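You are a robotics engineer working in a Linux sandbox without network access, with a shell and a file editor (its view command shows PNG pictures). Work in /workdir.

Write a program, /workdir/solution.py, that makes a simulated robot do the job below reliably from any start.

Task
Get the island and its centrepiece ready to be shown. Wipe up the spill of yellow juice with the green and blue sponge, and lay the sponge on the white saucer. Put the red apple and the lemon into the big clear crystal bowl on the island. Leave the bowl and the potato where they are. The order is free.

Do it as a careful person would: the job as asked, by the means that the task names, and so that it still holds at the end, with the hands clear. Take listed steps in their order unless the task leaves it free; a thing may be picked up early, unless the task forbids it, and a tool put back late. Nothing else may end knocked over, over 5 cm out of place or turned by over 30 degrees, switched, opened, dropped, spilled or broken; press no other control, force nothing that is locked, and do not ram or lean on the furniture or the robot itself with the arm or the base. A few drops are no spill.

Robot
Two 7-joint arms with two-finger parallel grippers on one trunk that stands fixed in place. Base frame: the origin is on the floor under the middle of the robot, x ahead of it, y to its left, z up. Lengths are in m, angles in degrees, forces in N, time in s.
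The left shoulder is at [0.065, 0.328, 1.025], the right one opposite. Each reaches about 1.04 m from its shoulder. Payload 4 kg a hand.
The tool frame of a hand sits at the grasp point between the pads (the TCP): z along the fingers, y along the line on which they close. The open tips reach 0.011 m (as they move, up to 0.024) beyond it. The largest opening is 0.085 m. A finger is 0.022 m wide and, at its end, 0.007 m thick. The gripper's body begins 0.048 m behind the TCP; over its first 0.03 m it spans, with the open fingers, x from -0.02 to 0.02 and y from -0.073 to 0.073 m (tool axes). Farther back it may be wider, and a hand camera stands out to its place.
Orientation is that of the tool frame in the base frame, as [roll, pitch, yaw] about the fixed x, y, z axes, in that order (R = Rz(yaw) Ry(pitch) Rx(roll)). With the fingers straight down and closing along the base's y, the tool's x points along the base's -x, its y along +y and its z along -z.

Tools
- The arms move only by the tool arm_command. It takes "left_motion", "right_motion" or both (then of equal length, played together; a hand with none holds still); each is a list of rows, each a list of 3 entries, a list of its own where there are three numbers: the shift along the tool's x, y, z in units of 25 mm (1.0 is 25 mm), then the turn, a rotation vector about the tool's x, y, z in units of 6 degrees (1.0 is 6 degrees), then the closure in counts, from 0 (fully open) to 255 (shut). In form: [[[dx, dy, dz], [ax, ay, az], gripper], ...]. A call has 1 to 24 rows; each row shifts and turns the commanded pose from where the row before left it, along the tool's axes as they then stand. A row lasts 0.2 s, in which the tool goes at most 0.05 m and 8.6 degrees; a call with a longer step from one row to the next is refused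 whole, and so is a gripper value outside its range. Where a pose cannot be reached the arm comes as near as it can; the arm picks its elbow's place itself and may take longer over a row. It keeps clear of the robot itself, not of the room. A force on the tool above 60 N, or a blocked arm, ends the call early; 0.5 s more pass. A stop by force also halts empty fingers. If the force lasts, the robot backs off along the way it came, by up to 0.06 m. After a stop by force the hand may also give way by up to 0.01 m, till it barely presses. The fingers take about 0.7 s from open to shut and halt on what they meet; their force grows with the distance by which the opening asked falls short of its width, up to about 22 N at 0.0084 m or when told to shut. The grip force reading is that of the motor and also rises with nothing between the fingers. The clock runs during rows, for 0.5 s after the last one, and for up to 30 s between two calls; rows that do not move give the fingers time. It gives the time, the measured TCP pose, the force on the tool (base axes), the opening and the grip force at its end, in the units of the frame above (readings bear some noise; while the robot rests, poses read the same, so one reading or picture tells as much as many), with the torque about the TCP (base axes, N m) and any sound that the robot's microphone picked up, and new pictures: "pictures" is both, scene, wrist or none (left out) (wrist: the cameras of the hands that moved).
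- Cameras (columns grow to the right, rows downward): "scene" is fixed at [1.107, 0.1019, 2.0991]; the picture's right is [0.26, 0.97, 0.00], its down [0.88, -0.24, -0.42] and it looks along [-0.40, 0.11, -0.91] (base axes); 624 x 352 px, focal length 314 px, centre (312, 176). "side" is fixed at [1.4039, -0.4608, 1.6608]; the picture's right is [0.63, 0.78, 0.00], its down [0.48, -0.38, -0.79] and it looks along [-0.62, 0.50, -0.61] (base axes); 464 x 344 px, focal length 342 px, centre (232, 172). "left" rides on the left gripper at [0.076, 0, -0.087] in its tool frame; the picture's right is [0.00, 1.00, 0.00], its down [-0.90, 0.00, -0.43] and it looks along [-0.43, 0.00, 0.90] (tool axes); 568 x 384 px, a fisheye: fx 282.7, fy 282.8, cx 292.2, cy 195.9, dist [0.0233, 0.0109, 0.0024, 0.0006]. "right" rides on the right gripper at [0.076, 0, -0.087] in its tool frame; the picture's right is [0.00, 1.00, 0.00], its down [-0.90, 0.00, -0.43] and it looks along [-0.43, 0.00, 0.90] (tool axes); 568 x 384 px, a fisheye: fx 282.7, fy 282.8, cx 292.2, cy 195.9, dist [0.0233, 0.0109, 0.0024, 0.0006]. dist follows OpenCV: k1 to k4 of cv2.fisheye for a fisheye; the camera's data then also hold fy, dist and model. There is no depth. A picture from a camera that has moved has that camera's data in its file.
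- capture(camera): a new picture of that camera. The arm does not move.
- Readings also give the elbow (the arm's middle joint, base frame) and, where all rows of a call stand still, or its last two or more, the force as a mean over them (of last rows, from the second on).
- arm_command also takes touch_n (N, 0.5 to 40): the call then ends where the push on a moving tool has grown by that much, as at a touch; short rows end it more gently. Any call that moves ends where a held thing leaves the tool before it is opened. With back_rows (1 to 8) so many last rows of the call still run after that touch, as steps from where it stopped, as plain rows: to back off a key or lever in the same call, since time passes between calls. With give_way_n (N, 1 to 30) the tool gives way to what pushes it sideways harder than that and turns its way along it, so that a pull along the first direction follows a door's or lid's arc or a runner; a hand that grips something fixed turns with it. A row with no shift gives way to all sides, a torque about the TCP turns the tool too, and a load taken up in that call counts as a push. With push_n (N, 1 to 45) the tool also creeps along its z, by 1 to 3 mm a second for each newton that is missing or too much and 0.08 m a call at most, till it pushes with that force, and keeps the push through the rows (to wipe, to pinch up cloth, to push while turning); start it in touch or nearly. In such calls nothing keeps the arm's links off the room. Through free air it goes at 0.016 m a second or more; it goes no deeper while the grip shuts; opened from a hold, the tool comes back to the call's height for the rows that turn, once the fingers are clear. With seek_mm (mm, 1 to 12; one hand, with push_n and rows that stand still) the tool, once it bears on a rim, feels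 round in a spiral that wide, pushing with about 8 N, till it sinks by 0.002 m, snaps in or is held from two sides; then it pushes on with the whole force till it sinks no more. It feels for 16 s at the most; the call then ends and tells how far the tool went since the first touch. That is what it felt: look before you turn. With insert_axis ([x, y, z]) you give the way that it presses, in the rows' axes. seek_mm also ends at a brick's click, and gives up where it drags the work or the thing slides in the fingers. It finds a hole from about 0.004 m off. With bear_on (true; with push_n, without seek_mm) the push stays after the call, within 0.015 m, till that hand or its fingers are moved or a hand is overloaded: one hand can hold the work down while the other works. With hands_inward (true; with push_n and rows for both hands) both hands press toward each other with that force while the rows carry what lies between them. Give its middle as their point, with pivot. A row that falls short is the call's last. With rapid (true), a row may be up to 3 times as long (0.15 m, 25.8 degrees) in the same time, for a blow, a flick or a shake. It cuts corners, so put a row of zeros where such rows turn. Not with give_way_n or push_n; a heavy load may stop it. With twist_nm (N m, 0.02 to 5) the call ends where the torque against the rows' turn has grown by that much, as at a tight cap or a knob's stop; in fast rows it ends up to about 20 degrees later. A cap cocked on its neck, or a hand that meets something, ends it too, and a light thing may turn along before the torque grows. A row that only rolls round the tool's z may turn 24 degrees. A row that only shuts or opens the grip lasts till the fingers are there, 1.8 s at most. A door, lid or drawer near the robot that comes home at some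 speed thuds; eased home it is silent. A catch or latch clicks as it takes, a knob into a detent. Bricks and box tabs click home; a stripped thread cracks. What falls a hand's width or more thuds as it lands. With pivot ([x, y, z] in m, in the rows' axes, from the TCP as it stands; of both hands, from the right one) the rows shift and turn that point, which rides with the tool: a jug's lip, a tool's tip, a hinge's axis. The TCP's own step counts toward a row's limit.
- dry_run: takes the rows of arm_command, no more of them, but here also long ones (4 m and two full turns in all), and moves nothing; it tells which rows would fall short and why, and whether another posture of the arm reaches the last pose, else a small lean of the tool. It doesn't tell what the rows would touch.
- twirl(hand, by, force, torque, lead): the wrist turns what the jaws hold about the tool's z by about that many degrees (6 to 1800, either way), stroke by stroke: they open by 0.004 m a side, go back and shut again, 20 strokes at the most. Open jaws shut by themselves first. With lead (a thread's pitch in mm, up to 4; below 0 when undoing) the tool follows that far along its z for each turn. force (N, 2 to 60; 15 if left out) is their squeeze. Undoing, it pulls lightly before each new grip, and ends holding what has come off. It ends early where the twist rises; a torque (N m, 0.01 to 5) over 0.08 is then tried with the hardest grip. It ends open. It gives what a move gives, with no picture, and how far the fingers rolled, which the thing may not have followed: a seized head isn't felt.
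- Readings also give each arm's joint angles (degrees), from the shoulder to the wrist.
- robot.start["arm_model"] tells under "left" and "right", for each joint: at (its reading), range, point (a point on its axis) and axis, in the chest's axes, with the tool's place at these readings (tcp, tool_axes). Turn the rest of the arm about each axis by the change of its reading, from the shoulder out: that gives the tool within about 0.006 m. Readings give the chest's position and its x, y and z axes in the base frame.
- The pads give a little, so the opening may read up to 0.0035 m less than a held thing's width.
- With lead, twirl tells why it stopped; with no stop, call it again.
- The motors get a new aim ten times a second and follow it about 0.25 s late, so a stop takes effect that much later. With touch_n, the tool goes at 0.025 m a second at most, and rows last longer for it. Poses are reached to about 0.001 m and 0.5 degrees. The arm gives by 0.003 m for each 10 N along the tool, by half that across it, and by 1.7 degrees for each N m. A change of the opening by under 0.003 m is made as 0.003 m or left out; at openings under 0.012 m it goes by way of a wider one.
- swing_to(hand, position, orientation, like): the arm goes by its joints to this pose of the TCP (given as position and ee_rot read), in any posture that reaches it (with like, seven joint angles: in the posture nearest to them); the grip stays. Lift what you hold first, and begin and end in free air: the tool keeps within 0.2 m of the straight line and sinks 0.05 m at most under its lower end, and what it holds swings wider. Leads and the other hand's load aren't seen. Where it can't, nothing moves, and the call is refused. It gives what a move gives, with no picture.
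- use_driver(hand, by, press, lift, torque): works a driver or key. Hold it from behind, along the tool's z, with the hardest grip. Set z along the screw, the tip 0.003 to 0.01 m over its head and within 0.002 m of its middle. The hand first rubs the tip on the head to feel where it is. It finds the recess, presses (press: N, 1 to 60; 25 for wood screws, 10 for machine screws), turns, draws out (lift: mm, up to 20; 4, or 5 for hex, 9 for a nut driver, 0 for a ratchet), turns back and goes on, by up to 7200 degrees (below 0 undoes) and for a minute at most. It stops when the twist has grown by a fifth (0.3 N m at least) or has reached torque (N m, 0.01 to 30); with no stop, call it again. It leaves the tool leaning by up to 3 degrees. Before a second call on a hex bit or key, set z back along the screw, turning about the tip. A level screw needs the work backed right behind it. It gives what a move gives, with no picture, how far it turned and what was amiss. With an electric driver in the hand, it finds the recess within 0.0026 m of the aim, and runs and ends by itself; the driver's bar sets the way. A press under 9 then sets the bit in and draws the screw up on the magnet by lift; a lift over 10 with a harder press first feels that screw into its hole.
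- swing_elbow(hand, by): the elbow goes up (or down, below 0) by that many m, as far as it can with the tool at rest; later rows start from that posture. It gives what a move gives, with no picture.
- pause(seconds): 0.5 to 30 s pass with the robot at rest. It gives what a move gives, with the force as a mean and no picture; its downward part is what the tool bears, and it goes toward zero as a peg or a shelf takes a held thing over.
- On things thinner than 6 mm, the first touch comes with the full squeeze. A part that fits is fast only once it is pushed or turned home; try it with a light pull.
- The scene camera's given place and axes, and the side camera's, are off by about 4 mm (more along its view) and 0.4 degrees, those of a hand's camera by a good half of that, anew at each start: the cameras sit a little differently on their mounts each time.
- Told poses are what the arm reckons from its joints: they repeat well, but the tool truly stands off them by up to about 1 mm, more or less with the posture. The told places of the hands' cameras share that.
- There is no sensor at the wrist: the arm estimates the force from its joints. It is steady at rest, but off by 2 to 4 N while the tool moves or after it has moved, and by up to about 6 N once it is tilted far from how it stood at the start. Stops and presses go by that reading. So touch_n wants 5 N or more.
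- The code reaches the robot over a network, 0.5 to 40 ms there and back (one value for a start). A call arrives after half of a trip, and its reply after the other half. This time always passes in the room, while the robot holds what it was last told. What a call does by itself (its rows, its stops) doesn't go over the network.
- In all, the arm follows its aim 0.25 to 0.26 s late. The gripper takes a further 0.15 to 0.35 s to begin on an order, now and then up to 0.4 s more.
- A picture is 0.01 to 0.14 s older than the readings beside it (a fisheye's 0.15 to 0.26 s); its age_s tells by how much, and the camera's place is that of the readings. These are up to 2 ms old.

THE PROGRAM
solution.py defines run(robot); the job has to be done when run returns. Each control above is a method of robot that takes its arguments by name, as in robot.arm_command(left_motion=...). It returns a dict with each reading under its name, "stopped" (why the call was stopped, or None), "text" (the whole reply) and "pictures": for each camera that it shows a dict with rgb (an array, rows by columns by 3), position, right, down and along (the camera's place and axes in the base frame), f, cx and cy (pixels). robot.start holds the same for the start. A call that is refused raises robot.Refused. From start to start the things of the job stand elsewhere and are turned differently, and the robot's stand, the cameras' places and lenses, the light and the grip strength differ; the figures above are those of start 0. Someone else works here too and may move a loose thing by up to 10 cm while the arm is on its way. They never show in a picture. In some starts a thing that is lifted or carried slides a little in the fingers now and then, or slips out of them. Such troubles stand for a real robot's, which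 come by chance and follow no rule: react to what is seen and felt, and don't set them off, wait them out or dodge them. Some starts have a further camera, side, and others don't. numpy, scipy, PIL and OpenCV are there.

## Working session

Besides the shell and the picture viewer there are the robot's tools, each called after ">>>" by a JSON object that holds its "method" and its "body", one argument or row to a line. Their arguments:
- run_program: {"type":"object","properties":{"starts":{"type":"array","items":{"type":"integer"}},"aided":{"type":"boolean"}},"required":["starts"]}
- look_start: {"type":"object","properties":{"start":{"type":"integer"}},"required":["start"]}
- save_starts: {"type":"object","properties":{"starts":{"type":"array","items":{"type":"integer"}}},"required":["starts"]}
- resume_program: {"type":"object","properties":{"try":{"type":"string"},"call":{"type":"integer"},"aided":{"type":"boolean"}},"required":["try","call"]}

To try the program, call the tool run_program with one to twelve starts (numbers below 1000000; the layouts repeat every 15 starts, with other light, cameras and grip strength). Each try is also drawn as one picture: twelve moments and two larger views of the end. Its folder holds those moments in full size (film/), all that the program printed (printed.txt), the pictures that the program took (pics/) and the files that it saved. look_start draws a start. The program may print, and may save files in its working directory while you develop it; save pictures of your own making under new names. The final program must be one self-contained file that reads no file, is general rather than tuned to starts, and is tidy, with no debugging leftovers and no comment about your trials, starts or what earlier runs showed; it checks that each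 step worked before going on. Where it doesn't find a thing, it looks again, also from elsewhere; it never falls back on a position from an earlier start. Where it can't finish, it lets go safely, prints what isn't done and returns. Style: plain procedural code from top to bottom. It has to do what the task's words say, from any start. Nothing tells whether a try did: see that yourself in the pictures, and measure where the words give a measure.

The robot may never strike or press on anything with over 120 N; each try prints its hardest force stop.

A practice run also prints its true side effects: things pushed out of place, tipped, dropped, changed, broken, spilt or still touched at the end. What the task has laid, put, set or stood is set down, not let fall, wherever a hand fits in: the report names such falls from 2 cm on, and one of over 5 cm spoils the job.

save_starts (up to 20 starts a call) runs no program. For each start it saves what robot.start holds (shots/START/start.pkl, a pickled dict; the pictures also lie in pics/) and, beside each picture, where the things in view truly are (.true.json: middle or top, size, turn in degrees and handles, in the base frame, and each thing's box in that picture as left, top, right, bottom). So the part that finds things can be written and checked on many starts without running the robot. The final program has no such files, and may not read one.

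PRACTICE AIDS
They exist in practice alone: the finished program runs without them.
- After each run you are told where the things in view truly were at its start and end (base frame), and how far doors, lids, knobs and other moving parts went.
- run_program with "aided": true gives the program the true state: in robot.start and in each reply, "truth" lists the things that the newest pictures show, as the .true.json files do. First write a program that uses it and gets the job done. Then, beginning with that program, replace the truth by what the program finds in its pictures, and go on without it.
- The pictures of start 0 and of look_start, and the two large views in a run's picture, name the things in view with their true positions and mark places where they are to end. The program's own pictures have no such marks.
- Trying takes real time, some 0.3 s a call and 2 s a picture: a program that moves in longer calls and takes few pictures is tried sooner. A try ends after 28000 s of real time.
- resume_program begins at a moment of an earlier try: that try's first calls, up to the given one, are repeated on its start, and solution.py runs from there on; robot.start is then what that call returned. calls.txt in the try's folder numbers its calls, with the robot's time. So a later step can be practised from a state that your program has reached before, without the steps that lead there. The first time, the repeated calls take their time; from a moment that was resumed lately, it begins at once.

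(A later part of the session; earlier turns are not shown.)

View /workdir/dev/m_scene0.png

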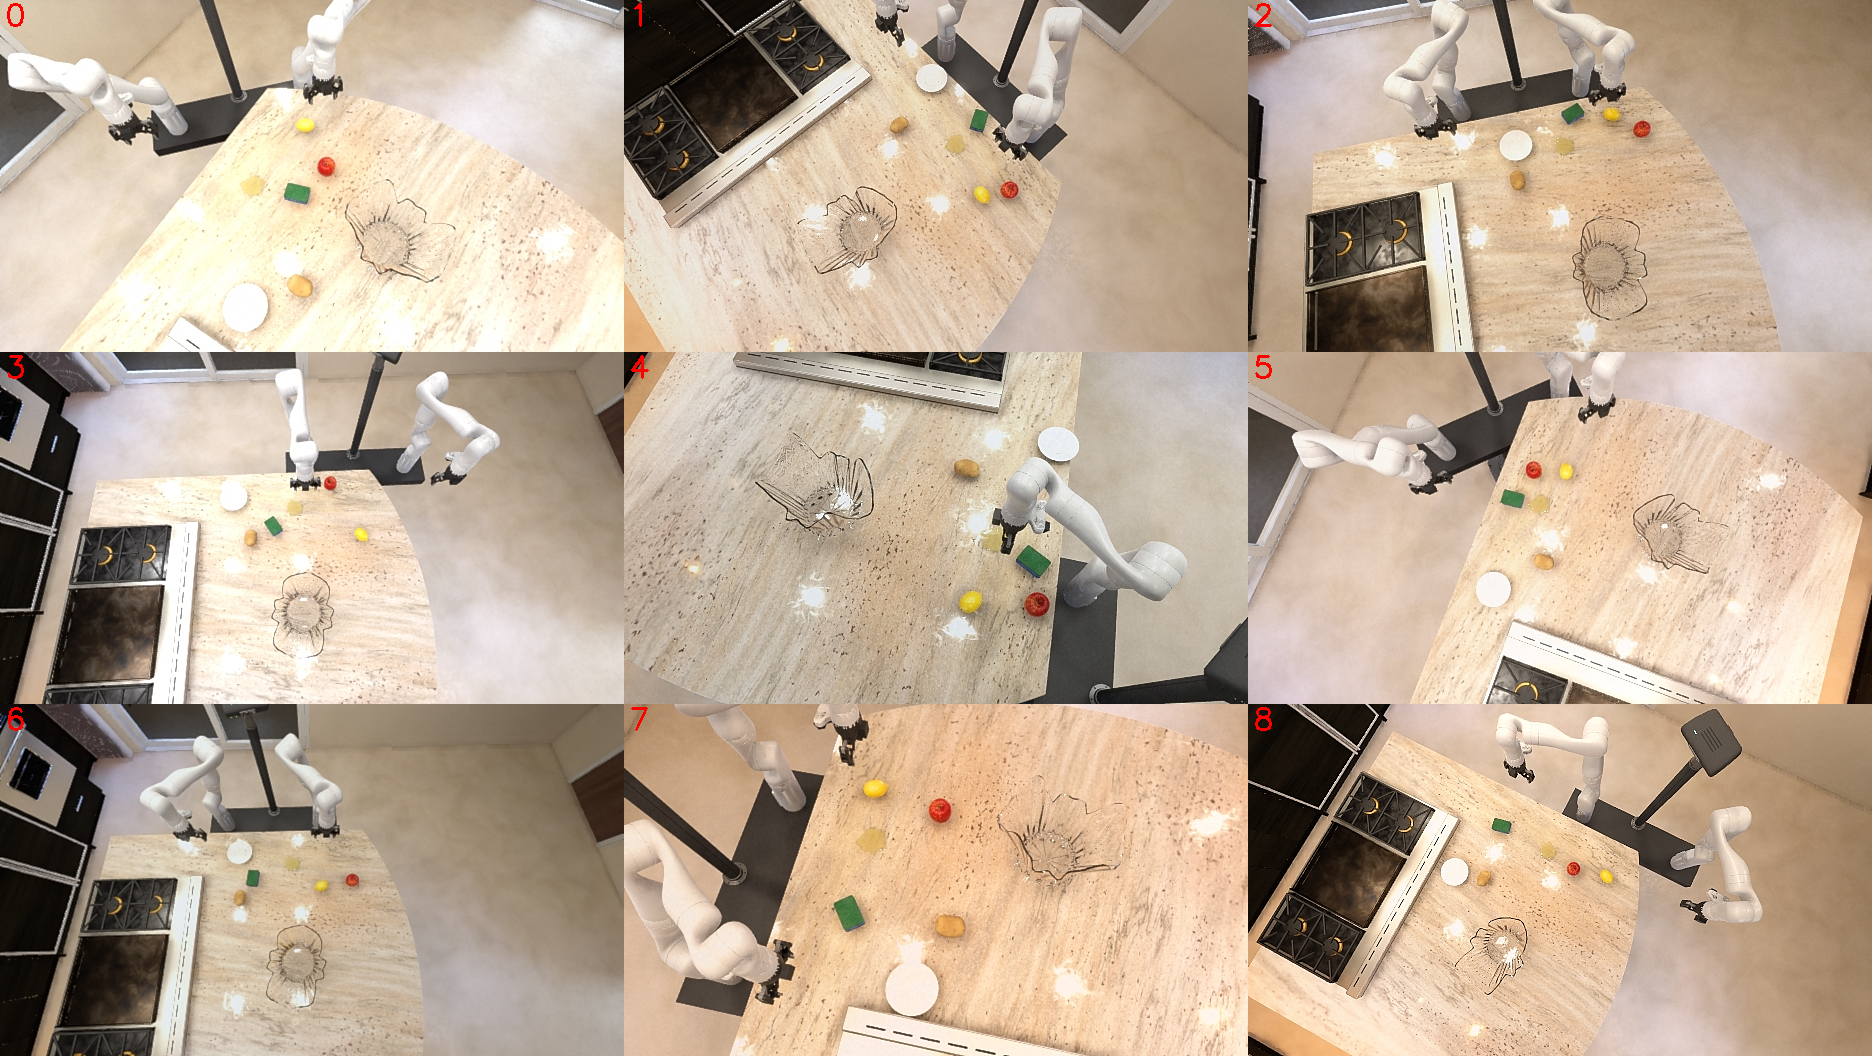

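View /workdir/dev/m_scene1.png

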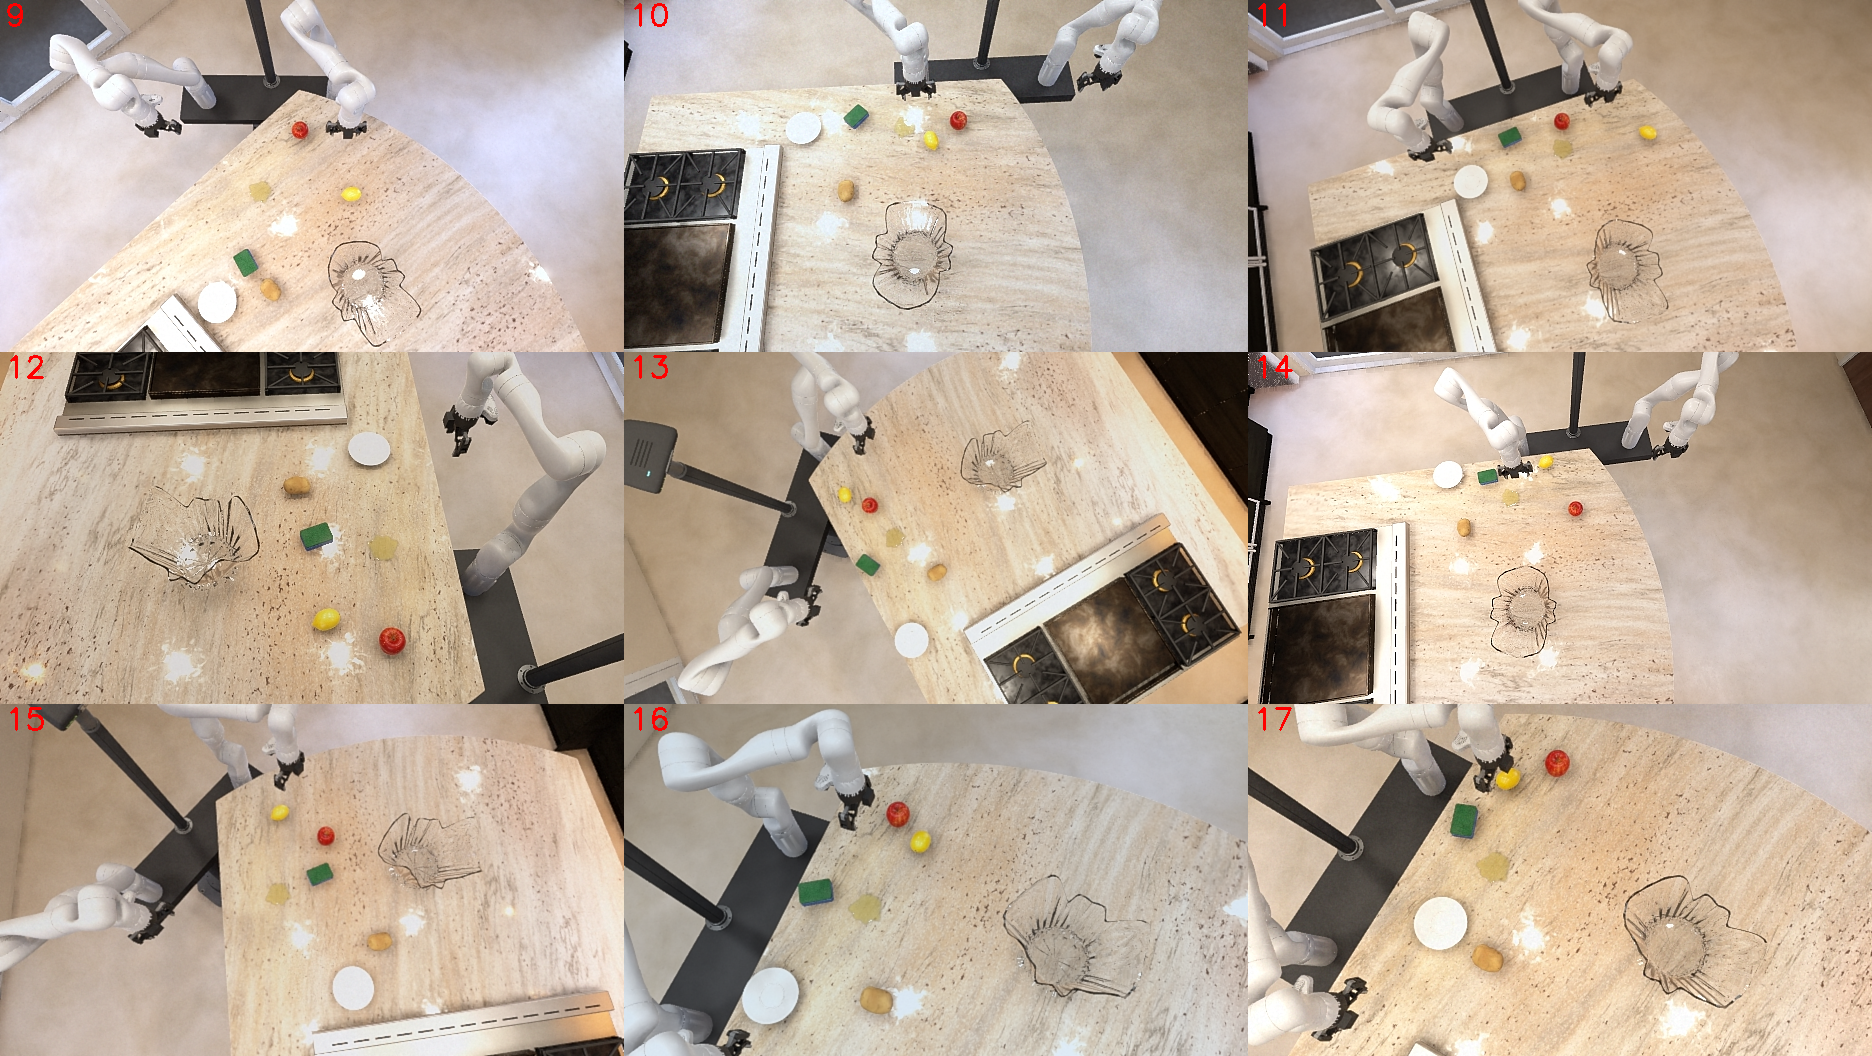

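View /workdir/dev/m_side0.png

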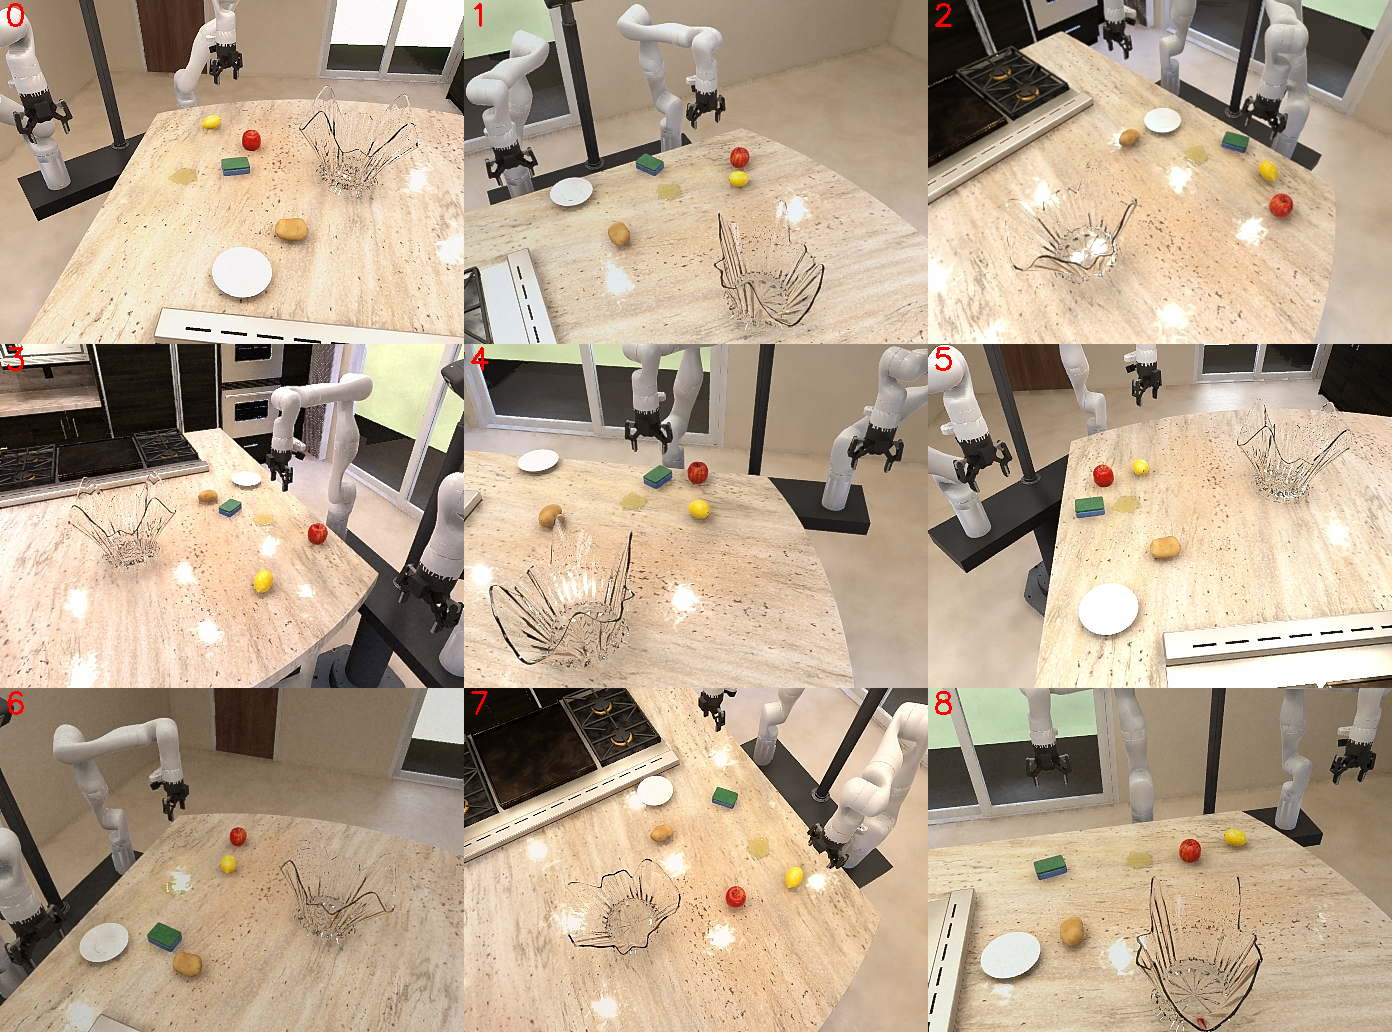

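View /workdir/dev/m_right0.png

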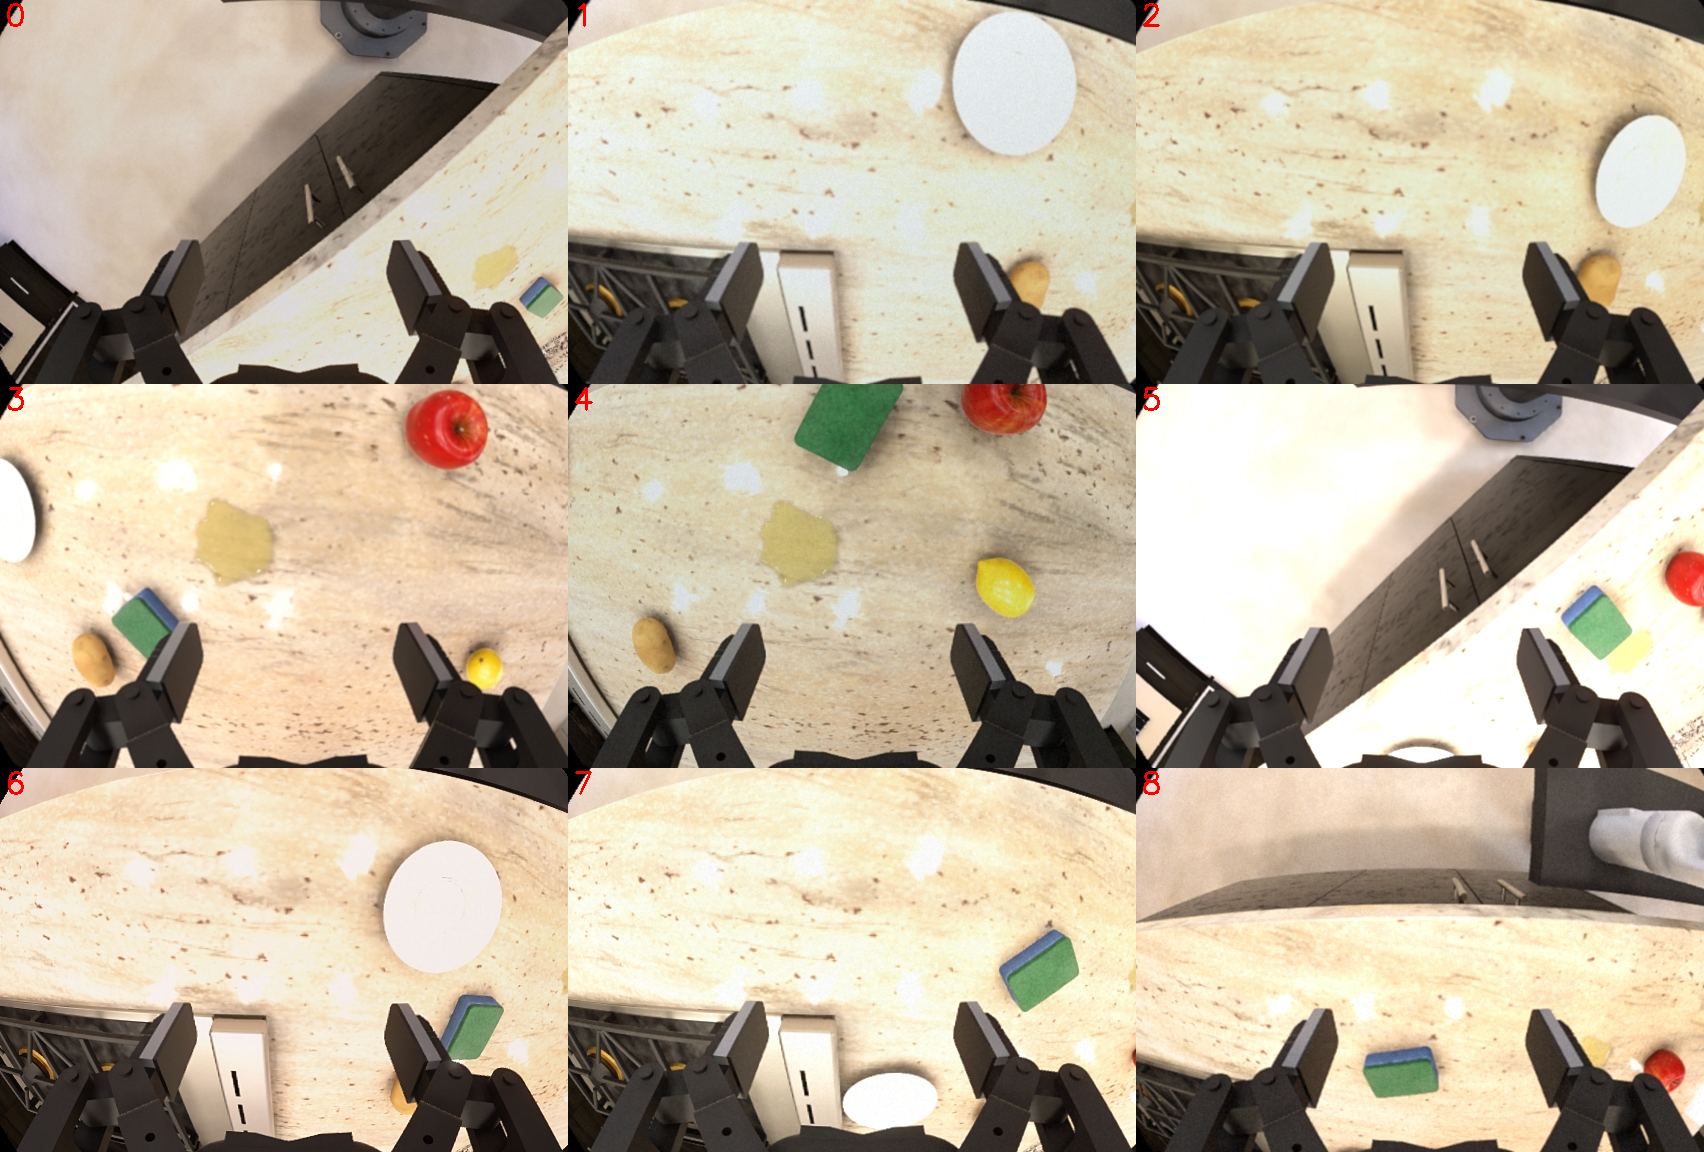

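```bash
cd /workdir; ls . dev shots; cat > dev/common.py <<'E'
import pickle,json,numpy as np,cv2
def load(s):
    d=pickle.load(open(f'/workdir/shots/{s}/start.pkl','rb'))
    t={}
    for c in d['pictures']:
        for x in json.load(open(f'/workdir/shots/{s}/pics/000_{c}.true.json'))['things']: t[x['name']]=x
    return d,t
def proj(c,P):
    P=np.asarray(P,float)-np.asarray(c['position'])
    x=P@np.asarray(c['right']);y=P@np.asarray(c['down']);z=P@np.asarray(c['along'])
    if c.get('model')=='fisheye':
        r=np.hypot(x,y)+1e-12;t=np.arctan2(r,z);k=c['dist']
        td=t*(1+k[0]*t**2+k[1]*t**4+k[2]*t**6+k[3]*t**8)
        return np.stack([c['cx']+c['f']*td*x/r,c['cy']+c['fy']*td*y/r],-1)
    return np.stack([c['cx']+c['f']*x/z,c['cy']+c['f']*y/z],-1)
E
cat > dev/bowlcrop.py <<'E'
from common import *
ims=[]
for s,cam in [(0,'side'),(1,'side'),(3,'side'),(4,'side'),(5,'side'),(6,'side'),(8,'side'),(10,'scene'),(16,'scene'),(17,'scene'),(12,'scene'),(7,'scene')]:
    d,t=load(s);c=d['pictures'][cam];b=np.array(t['crystal bowl']['centre'])
    u,v=proj(c,b);r=c['f']*0.24/np.linalg.norm(b-c['position'])
    M=np.array([[200/r,0,200-u*200/r],[0,200/r,200-v*200/r]])
    ims.append(cv2.warpAffine(c['rgb'][:,:,::-1].copy(),M,(400,400),flags=cv2.INTER_CUBIC))
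cv2.imwrite('/workdir/dev/o.png',np.vstack([np.hstack(ims[i:i+4]) for i in (0,4,8)]))
E
cd dev; python3 bowlcrop.py; python3 -c "
from common import *
for s in range(20):
    d,t=load(s); print(s,{c:(sorted(set(p)-{'rgb','position','right','down','along','f','cx','cy','age_s'}),p['rgb'].shape,p['f']) for c,p in d['pictures'].items() if c!='right'}, d['left_joint angles'],d['right_joint angles'])
"
```

```text
.:
dev
pics
shots
start0

dev:
m_left0.png
m_left1.png
m_right0.png
m_right1.png
m_scene0.png
m_scene1.png
m_side0.png
m_side1.png
mont.py

shots:
0
1
10
11
12
13
14
15
16
17
18
19
2
3
4
5
6
7
8
9
0 {'scene': ([], (352, 624, 3), 313.7), 'left': (['dist', 'fy', 'model'], (384, 568, 3), 282.7), 'side': ([], (344, 464, 3), 342.3)} [108.1, -32.0, 67.3, 92.8, 29.8, 99.3, 141.0] [116.9, -42.0, 60.0, 92.7, 37.4, 107.4, 128.2]
1 {'scene': ([], (352, 624, 3), 285.4), 'left': (['dist', 'fy', 'model'], (384, 568, 3), 282.7), 'side': ([], (344, 464, 3), 472.6)} [-107.8, -18.1, -79.9, 89.8, -17.8, 93.2, -152.6] [-109.7, -22.0, -76.3, 89.9, -21.4, 95.2, -147.5]
2 {'scene': ([], (352, 624, 3), 306.8), 'left': (['dist', 'fy', 'model'], (384, 568, 3), 282.7), 'side': ([], (344, 464, 3), 356.7)} [-109.4, -21.5, -76.7, 89.9, -21.0, 94.8, -148.3] [-109.7, -22.0, -76.3, 89.9, -21.5, 95.2, -147.6]
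3 {'scene': ([], (352, 624, 3), 250.6), 'left': (['dist', 'fy', 'model'], (384, 568, 3), 282.7), 'side': ([], (344, 464, 3), 341.4)} [-107.5, -17.4, -80.6, 89.8, -17.3, 92.9, -153.5] [80.7, -7.4, 74.2, 92.9, 7.1, 89.1, 173.2]
4 {'scene': ([], (352, 624, 3), 428.5), 'left': (['dist', 'fy', 'model'], (384, 568, 3), 282.7), 'side': ([], (344, 464, 3), 440.2)} [-63.9, 35.0, -110.1, 89.9, 33.4, 101.5, 137.3] [-108.2, -18.7, -79.3, 89.9, -18.5, 93.6, -151.7]
5 {'scene': ([], (352, 624, 3), 282.4), 'left': (['dist', 'fy', 'model'], (384, 568, 3), 282.7), 'side': ([], (344, 464, 3), 358.5)} [-109.5, -21.8, -76.6, 89.8, -21.2, 94.9, -148.0] [116.9, -42.0, 60.0, 92.8, 37.4, 107.4, 128.2]
6 {'scene': ([], (352, 624, 3), 218.4), 'left': (['dist', 'fy', 'model'], (384, 568, 3), 282.7), 'side': ([], (344, 464, 3), 344.3)} [-109.4, -21.5, -76.8, 89.8, -21.0, 94.9, -148.2] [-109.7, -22.0, -76.2, 89.9, -21.5, 95.1, -147.5]
7 {'scene': ([], (352, 624, 3), 438.2), 'left': (['dist', 'fy', 'model'], (384, 568, 3), 282.7), 'side': ([], (344, 464, 3), 339.0)} [-106.7, -14.5, -83.5, 89.8, -14.7, 91.8, -157.0] [-109.7, -22.0, -76.3, 89.9, -21.5, 95.1, -147.6]
8 {'scene': ([], (352, 624, 3), 240.4), 'left': (['dist', 'fy', 'model'], (384, 568, 3), 282.7), 'side': ([], (344, 464, 3), 419.0)} [-108.5, -19.6, -78.4, 89.8, -19.3, 93.9, -150.6] [-96.8, 4.9, -26.8, 86.6, 2.2, 88.9, -109.9]
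9 {'scene': ([], (352, 624, 3), 312.7), 'left': (['dist', 'fy', 'model'], (384, 568, 3), 282.7), 'side': ([], (344, 464, 3), 472.6)} [-109.5, -21.7, -76.6, 89.9, -21.2, 95.0, -148.0] [116.8, -42.0, 60.0, 92.7, 37.4, 107.4, 128.2]
10 {'scene': ([], (352, 624, 3), 338.8), 'left': (['dist', 'fy', 'model'], (384, 568, 3), 282.7), 'side': ([], (344, 464, 3), 438.8)} [-69.0, 27.6, -103.8, 89.9, 27.0, 96.4, 146.7] [104.6, -28.0, 69.9, 92.9, 26.4, 96.7, 146.2]
11 {'scene': ([], (352, 624, 3), 282.4), 'left': (['dist', 'fy', 'model'], (384, 568, 3), 282.7), 'side': ([], (344, 464, 3), 312.2)} [-108.8, -20.4, -77.6, 89.8, -20.0, 94.4, -149.6] [-109.7, -22.0, -76.3, 89.9, -21.5, 95.2, -147.6]
12 {'scene': ([], (352, 624, 3), 436.8), 'left': (['dist', 'fy', 'model'], (384, 568, 3), 282.7), 'side': ([], (344, 464, 3), 375.9)} [-68.9, 27.6, -103.8, 89.8, 27.0, 96.4, 146.7] [-58.1, 3.9, 14.1, 87.2, -1.0, 89.0, -107.8]
13 {'scene': ([], (352, 624, 3), 284.3), 'left': (['dist', 'fy', 'model'], (384, 568, 3), 282.7), 'side': ([], (344, 464, 3), 352.7)} [109.1, -33.2, 66.5, 92.9, 30.8, 100.2, 139.5] [116.8, -42.0, 60.0, 92.7, 37.4, 107.4, 128.2]
14 {'scene': ([], (352, 624, 3), 276.1), 'left': (['dist', 'fy', 'model'], (384, 568, 3), 282.7), 'side': ([], (344, 464, 3), 472.6)} [-69.0, 27.6, -103.8, 89.9, 26.9, 96.3, 146.7] [104.6, -28.0, 69.9, 92.9, 26.4, 96.7, 146.2]
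15 {'scene': ([], (352, 624, 3), 311.2), 'left': (['dist', 'fy', 'model'], (384, 568, 3), 282.7), 'side': ([], (344, 464, 3), 337.9)} [-106.8, -15.3, -82.8, 89.8, -15.1, 92.0, -156.2] [116.8, -42.0, 59.9, 92.7, 37.4, 107.4, 128.2]
16 {'scene': ([], (352, 624, 3), 450.9), 'left': (['dist', 'fy', 'model'], (384, 568, 3), 282.7), 'side': ([], (344, 464, 3), 317.3)} [-108.8, -20.5, -77.6, 89.8, -20.0, 94.4, -149.6] [-109.7, -22.0, -76.3, 89.8, -21.5, 95.1, -147.5]
17 {'scene': ([], (352, 624, 3), 474.1), 'left': (['dist', 'fy', 'model'], (384, 568, 3), 282.7), 'side': ([], (344, 464, 3), 392.4)} [-109.4, -21.5, -76.8, 89.9, -21.0, 94.9, -148.3] [-109.7, -22.2, -76.2, 89.8, -21.6, 95.2, -147.5]
18 {'scene': ([], (352, 624, 3), 265.4), 'left': (['dist', 'fy', 'model'], (384, 568, 3), 282.7), 'side': ([], (344, 464, 3), 472.6)} [-68.9, 27.6, -103.7, 89.8, 27.0, 96.4, 146.7] [104.6, -28.0, 69.9, 92.9, 26.4, 96.7, 146.2]
19 {'scene': ([], (352, 624, 3), 308.2), 'left': (['dist', 'fy', 'model'], (384, 568, 3), 282.7), 'side': ([], (344, 464, 3), 406.0)} [-108.8, -20.3, -77.8, 89.9, -19.9, 94.3, -149.8] [104.3, -27.7, 70.1, 92.9, 26.1, 96.4, 146.7]
```

View /workdir/dev/o.png

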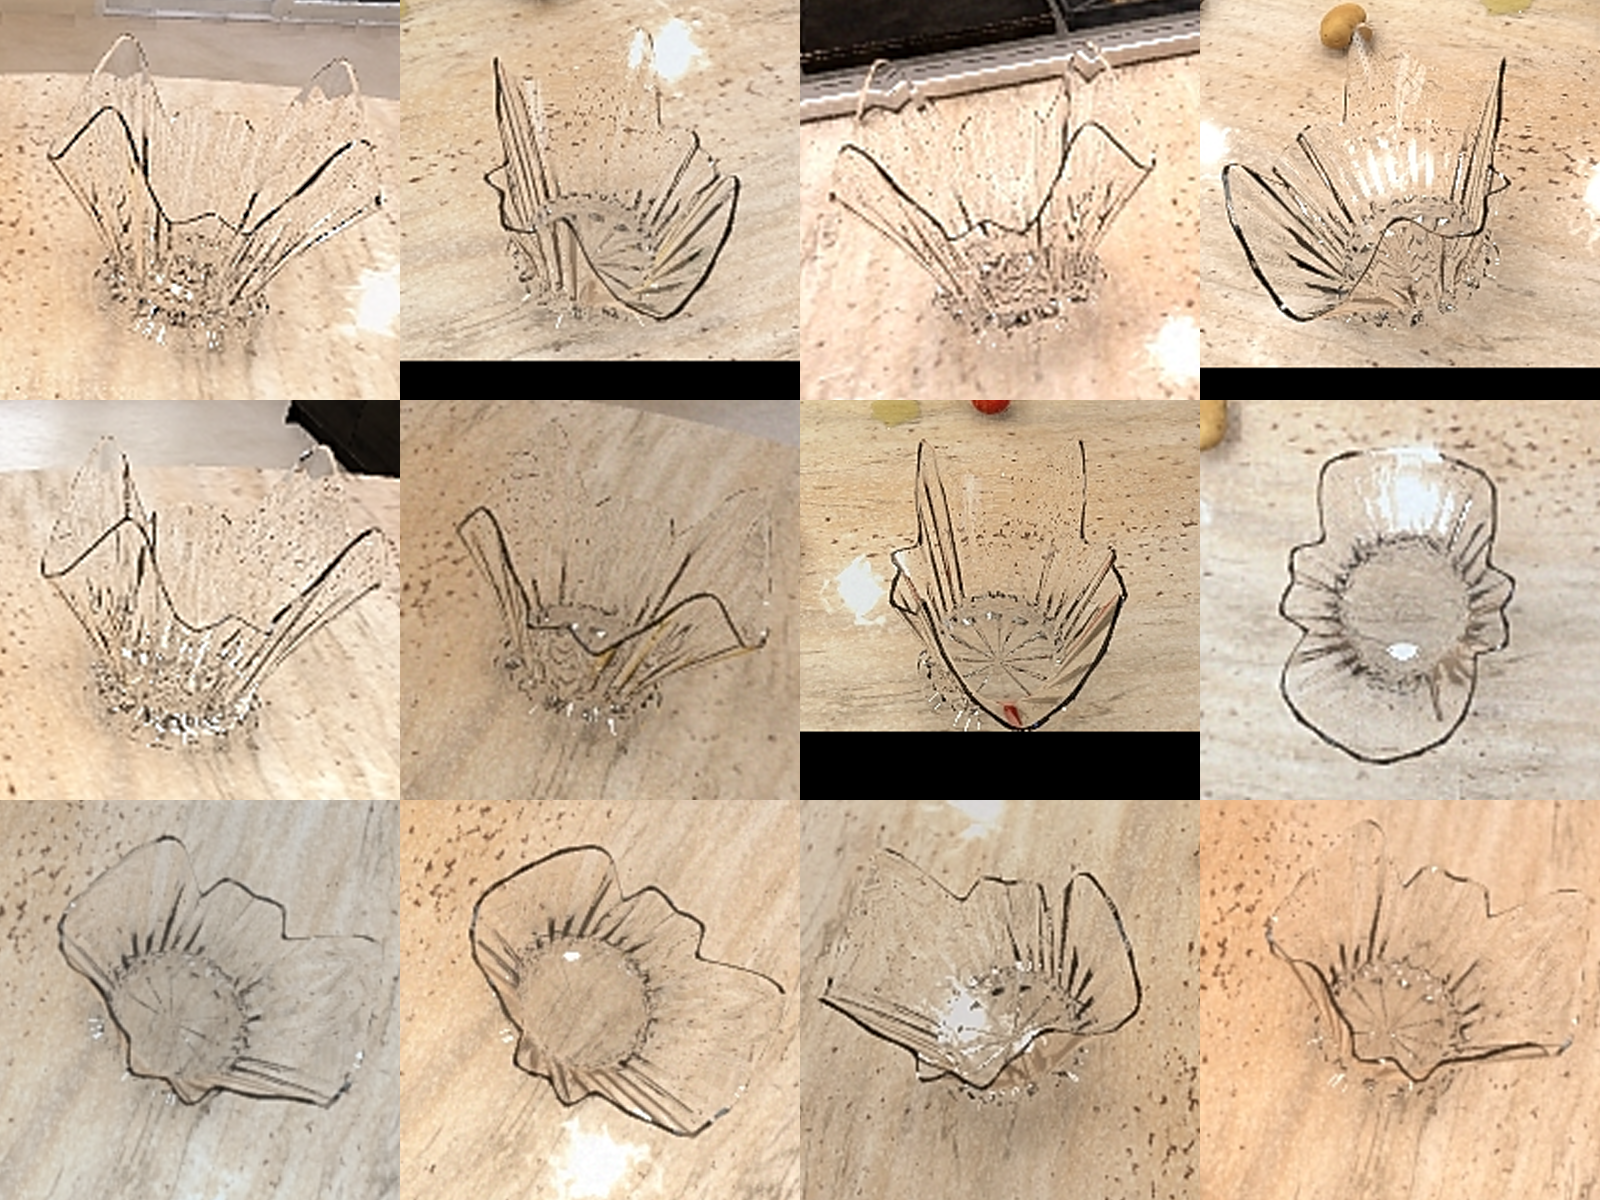

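>>> {"method": "save_starts", "body": {
  "starts": [20,21,22,23,24,25,26,27,28,29,30,31,32,33,34,35,36,37,38,39]
}}

```text
shots/20: start.pkl, pics/000_scene.true.json, pics/000_right.true.json, pics/000_left.true.json, pics/000_side.true.json
shots/21: start.pkl, pics/000_scene.true.json, pics/000_right.true.json, pics/000_left.true.json, pics/000_side.true.json
shots/22: start.pkl, pics/000_scene.true.json, pics/000_right.true.json, pics/000_left.true.json, pics/000_side.true.json
shots/23: start.pkl, pics/000_scene.true.json, pics/000_right.true.json, pics/000_left.true.json, pics/000_side.true.json
shots/24: start.pkl, pics/000_scene.true.json, pics/000_right.true.json, pics/000_left.true.json, pics/000_side.true.json
shots/25: start.pkl, pics/000_scene.true.json, pics/000_right.true.json, pics/000_left.true.json, pics/000_side.true.json
shots/26: start.pkl, pics/000_scene.true.json, pics/000_right.true.json, pics/000_left.true.json, pics/000_side.true.json
shots/27: start.pkl, pics/000_scene.true.json, pics/000_right.true.json, pics/000_left.true.json, pics/000_side.true.json
shots/28: start.pkl, pics/000_scene.true.json, pics/000_right.true.json, pics/000_left.true.json, pics/000_side.true.json
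shots/29: start.pkl, pics/000_scene.true.json, pics/000_right.true.json, pics/000_left.true.json, pics/000_side.true.json
shots/30: start.pkl, pics/000_scene.true.json, pics/000_right.true.json, pics/000_left.true.json, pics/000_side.true.json
shots/31: start.pkl, pics/000_scene.true.json, pics/000_right.true.json, pics/000_left.true.json, pics/000_side.true.json
shots/32: start.pkl, pics/000_scene.true.json, pics/000_right.true.json, pics/000_left.true.json, pics/000_side.true.json
shots/33: start.pkl, pics/000_scene.true.json, pics/000_right.true.json, pics/000_left.true.json, pics/000_side.true.json
shots/34: start.pkl, pics/000_scene.true.json, pics/000_right.true.json, pics/000_left.true.json, pics/000_side.true.json
shots/35: start.pkl, pics/000_scene.true.json, pics/000_right.true.json, pics/000_left.true.json, pics/000_side.true.json
shots/36: start.pkl, pics/000_scene.true.json, pics/000_right.true.json, pics/000_left.true.json, pics/000_side.true.json
shots/37: start.pkl, pics/000_scene.true.json, pics/000_right.true.json, pics/000_left.true.json, pics/000_side.true.json
shots/38: start.pkl, pics/000_scene.true.json, pics/000_right.true.json, pics/000_left.true.json, pics/000_side.true.json
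shots/39: start.pkl, pics/000_scene.true.json, pics/000_right.true.json, pics/000_left.true.json, pics/000_side.true.json
```

>>> {"method": "save_starts", "body": {
  "starts": [40,41,42,43,44,45,46,47,48,49,50,51,52,53,54,55,56,57,58,59]
}}

```text
shots/40: start.pkl, pics/000_scene.true.json, pics/000_right.true.json, pics/000_left.true.json, pics/000_side.true.json
shots/41: start.pkl, pics/000_scene.true.json, pics/000_right.true.json, pics/000_left.true.json, pics/000_side.true.json
shots/42: start.pkl, pics/000_scene.true.json, pics/000_right.true.json, pics/000_left.true.json, pics/000_side.true.json
shots/43: start.pkl, pics/000_scene.true.json, pics/000_right.true.json, pics/000_left.true.json, pics/000_side.true.json
shots/44: start.pkl, pics/000_scene.true.json, pics/000_right.true.json, pics/000_left.true.json, pics/000_side.true.json
shots/45: start.pkl, pics/000_scene.true.json, pics/000_right.true.json, pics/000_left.true.json, pics/000_side.true.json
shots/46: start.pkl, pics/000_scene.true.json, pics/000_right.true.json, pics/000_left.true.json, pics/000_side.true.json
shots/47: start.pkl, pics/000_scene.true.json, pics/000_right.true.json, pics/000_left.true.json, pics/000_side.true.json
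shots/48: start.pkl, pics/000_scene.true.json, pics/000_right.true.json, pics/000_left.true.json, pics/000_side.true.json
shots/49: start.pkl, pics/000_scene.true.json, pics/000_right.true.json, pics/000_left.true.json, pics/000_side.true.json
shots/50: start.pkl, pics/000_scene.true.json, pics/000_right.true.json, pics/000_left.true.json, pics/000_side.true.json
shots/51: start.pkl, pics/000_scene.true.json, pics/000_right.true.json, pics/000_left.true.json, pics/000_side.true.json
shots/52: start.pkl, pics/000_scene.true.json, pics/000_right.true.json, pics/000_left.true.json, pics/000_side.true.json
shots/53: start.pkl, pics/000_scene.true.json, pics/000_right.true.json, pics/000_left.true.json, pics/000_side.true.json
shots/54: start.pkl, pics/000_scene.true.json, pics/000_right.true.json, pics/000_left.true.json, pics/000_side.true.json
shots/55: start.pkl, pics/000_scene.true.json, pics/000_right.true.json, pics/000_left.true.json, pics/000_side.true.json
shots/56: start.pkl, pics/000_scene.true.json, pics/000_right.true.json, pics/000_left.true.json, pics/000_side.true.json
shots/57: start.pkl, pics/000_scene.true.json, pics/000_right.true.json, pics/000_left.true.json, pics/000_side.true.json
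shots/58: start.pkl, pics/000_scene.true.json, pics/000_right.true.json, pics/000_left.true.json, pics/000_side.true.json
shots/59: start.pkl, pics/000_scene.true.json, pics/000_right.true.json, pics/000_left.true.json, pics/000_side.true.json
```

>>> {"method": "save_starts", "body": {
  "starts": [60,61,62,63,64,65,66,67,68,69,70,71,72,73,74,75,76,77,78,79]
}}

```text
shots/60: start.pkl, pics/000_scene.true.json, pics/000_right.true.json, pics/000_left.true.json, pics/000_side.true.json
shots/61: start.pkl, pics/000_scene.true.json, pics/000_right.true.json, pics/000_left.true.json, pics/000_side.true.json
shots/62: start.pkl, pics/000_scene.true.json, pics/000_right.true.json, pics/000_left.true.json, pics/000_side.true.json
shots/63: start.pkl, pics/000_scene.true.json, pics/000_right.true.json, pics/000_left.true.json, pics/000_side.true.json
shots/64: start.pkl, pics/000_scene.true.json, pics/000_right.true.json, pics/000_left.true.json, pics/000_side.true.json
shots/65: start.pkl, pics/000_scene.true.json, pics/000_right.true.json, pics/000_left.true.json, pics/000_side.true.json
shots/66: start.pkl, pics/000_scene.true.json, pics/000_right.true.json, pics/000_left.true.json, pics/000_side.true.json
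shots/67: start.pkl, pics/000_scene.true.json, pics/000_right.true.json, pics/000_left.true.json, pics/000_side.true.json
shots/68: start.pkl, pics/000_scene.true.json, pics/000_right.true.json, pics/000_left.true.json, pics/000_side.true.json
shots/69: start.pkl, pics/000_scene.true.json, pics/000_right.true.json, pics/000_left.true.json, pics/000_side.true.json
shots/70: start.pkl, pics/000_scene.true.json, pics/000_right.true.json, pics/000_left.true.json, pics/000_side.true.json
shots/71: start.pkl, pics/000_scene.true.json, pics/000_right.true.json, pics/000_left.true.json, pics/000_side.true.json
shots/72: start.pkl, pics/000_scene.true.json, pics/000_right.true.json, pics/000_left.true.json, pics/000_side.true.json
shots/73: start.pkl, pics/000_scene.true.json, pics/000_right.true.json, pics/000_left.true.json, pics/000_side.true.json
shots/74: start.pkl, pics/000_scene.true.json, pics/000_right.true.json, pics/000_left.true.json, pics/000_side.true.json
shots/75: start.pkl, pics/000_scene.true.json, pics/000_right.true.json, pics/000_left.true.json, pics/000_side.true.json
shots/76: start.pkl, pics/000_scene.true.json, pics/000_right.true.json, pics/000_left.true.json, pics/000_side.true.json
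shots/77: start.pkl, pics/000_scene.true.json, pics/000_right.true.json, pics/000_left.true.json, pics/000_side.true.json
shots/78: start.pkl, pics/000_scene.true.json, pics/000_right.true.json, pics/000_left.true.json, pics/000_side.true.json
shots/79: start.pkl, pics/000_scene.true.json, pics/000_right.true.json, pics/000_left.true.json, pics/000_side.true.json
```

```bash
cd /workdir/dev; cat > vox.py <<'E'
from common import *
from scipy import ndimage as ni
def ridge(rgb):
    g=rgb.astype(np.float32).mean(2)
    cl=cv2.medianBlur(g.astype(np.uint8),9).astype(np.float32)
    return np.clip((cl-g)/(cl+20),0,0.5)
az=np.radians(np.arange(0,360,3.));r=np.arange(0.0,0.22,0.002);z=np.arange(0,0.32,0.002)
A,Rr,Z=np.meshgrid(az,r,z,indexing='ij')
acc=np.zeros(A.shape,np.float32);n=0
for s in range(80):
    d,t=load(s);b=t['crystal bowl'];y=np.radians(b['yaw'])
    P=np.stack([b['centre'][0]+Rr*np.cos(A+y),b['centre'][1]+Rr*np.sin(A+y),0.925+Z],-1).astype(np.float32)
    for cam in('scene','side'):
        c=d['pictures'][cam];uv=proj(c,P).astype(np.float32).reshape(len(az)*len(r),len(z),2)
        acc+=cv2.remap(ridge(c['rgb']),uv[...,0],uv[...,1],cv2.INTER_LINEAR).reshape(A.shape);n+=1
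acc/=n
np.save('acc.npy',acc)
ims=[]
for i in range(0,120,4):
    im=np.clip(acc[i].T[::-1]*1500,0,255).astype(np.uint8)
    im=cv2.resize(im,None,fx=1.6,fy=1.6);cv2.putText(im,str(i*3),(2,15),0,.5,255,1);ims.append(im)
cv2.imwrite('o.png',np.vstack([np.hstack(ims[i:i+10]) for i in (0,10,20)]))
for i in range(0,120,2):
    a=acc[i].copy();a[:,z<0.13]=0
    j,k=np.unravel_index(ni.gaussian_filter(a,1).argmax(),a.shape);print(i*3,round(r[j],3),round(z[k],3),round(float(a[j,k]),2),end=' | ')
E
time python3 vox.py
```

```text
0 0.178 0.172 0.12 | 6 0.174 0.182 0.14 | 12 0.17 0.194 0.12 | 18 0.168 0.21 0.14 | 24 0.162 0.234 0.12 | 30 0.16 0.258 0.13 | 36 0.15 0.284 0.14 | 42 0.142 0.284 0.18 | 48 0.132 0.252 0.18 | 54 0.12 0.216 0.15 | 60 0.112 0.196 0.19 | 66 0.116 0.184 0.17 | 72 0.128 0.188 0.17 | 78 0.13 0.196 0.14 | 84 0.124 0.202 0.16 | 90 0.12 0.204 0.18 | 96 0.126 0.198 0.17 | 102 0.132 0.196 0.15 | 108 0.126 0.186 0.17 | 114 0.112 0.188 0.17 | 120 0.11 0.2 0.14 | 126 0.124 0.234 0.14 | 132 0.128 0.248 0.15 | 138 0.14 0.286 0.17 | 144 0.15 0.284 0.15 | 150 0.158 0.256 0.14 | 156 0.162 0.232 0.14 | 162 0.166 0.208 0.15 | 168 0.17 0.194 0.12 | 174 0.174 0.184 0.13 | 180 0.176 0.174 0.11 | 186 0.172 0.18 0.13 | 192 0.168 0.194 0.12 | 198 0.164 0.208 0.12 | 204 0.16 0.234 0.12 | 210 0.156 0.26 0.13 | 216 0.148 0.286 0.15 | 222 0.14 0.282 0.16 | 228 0.128 0.248 0.14 | 234 0.122 0.226 0.12 | 240 0.11 0.198 0.14 | 246 0.112 0.186 0.17 | 252 0.126 0.188 0.18 | 258 0.128 0.196 0.14 | 264 0.122 0.202 0.16 | 270 0.118 0.204 0.16 | 276 0.124 0.198 0.17 | 282 0.13 0.194 0.14 | 288 0.128 0.186 0.16 | 294 0.11 0.194 0.15 | 300 0.108 0.194 0.16 | 306 0.116 0.216 0.12 | 312 0.124 0.236 0.14 | 318 0.138 0.284 0.15 | 324 0.15 0.286 0.13 | 330 0.158 0.26 0.13 | 336 0.164 0.232 0.11 | 342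 0.166 0.21 0.13 | 348 0.17 0.19 0.11 | 354 0.176 0.178 0.14 | 
real	0m23.848s
user	0m19.297s
sys	0m4.888s
```

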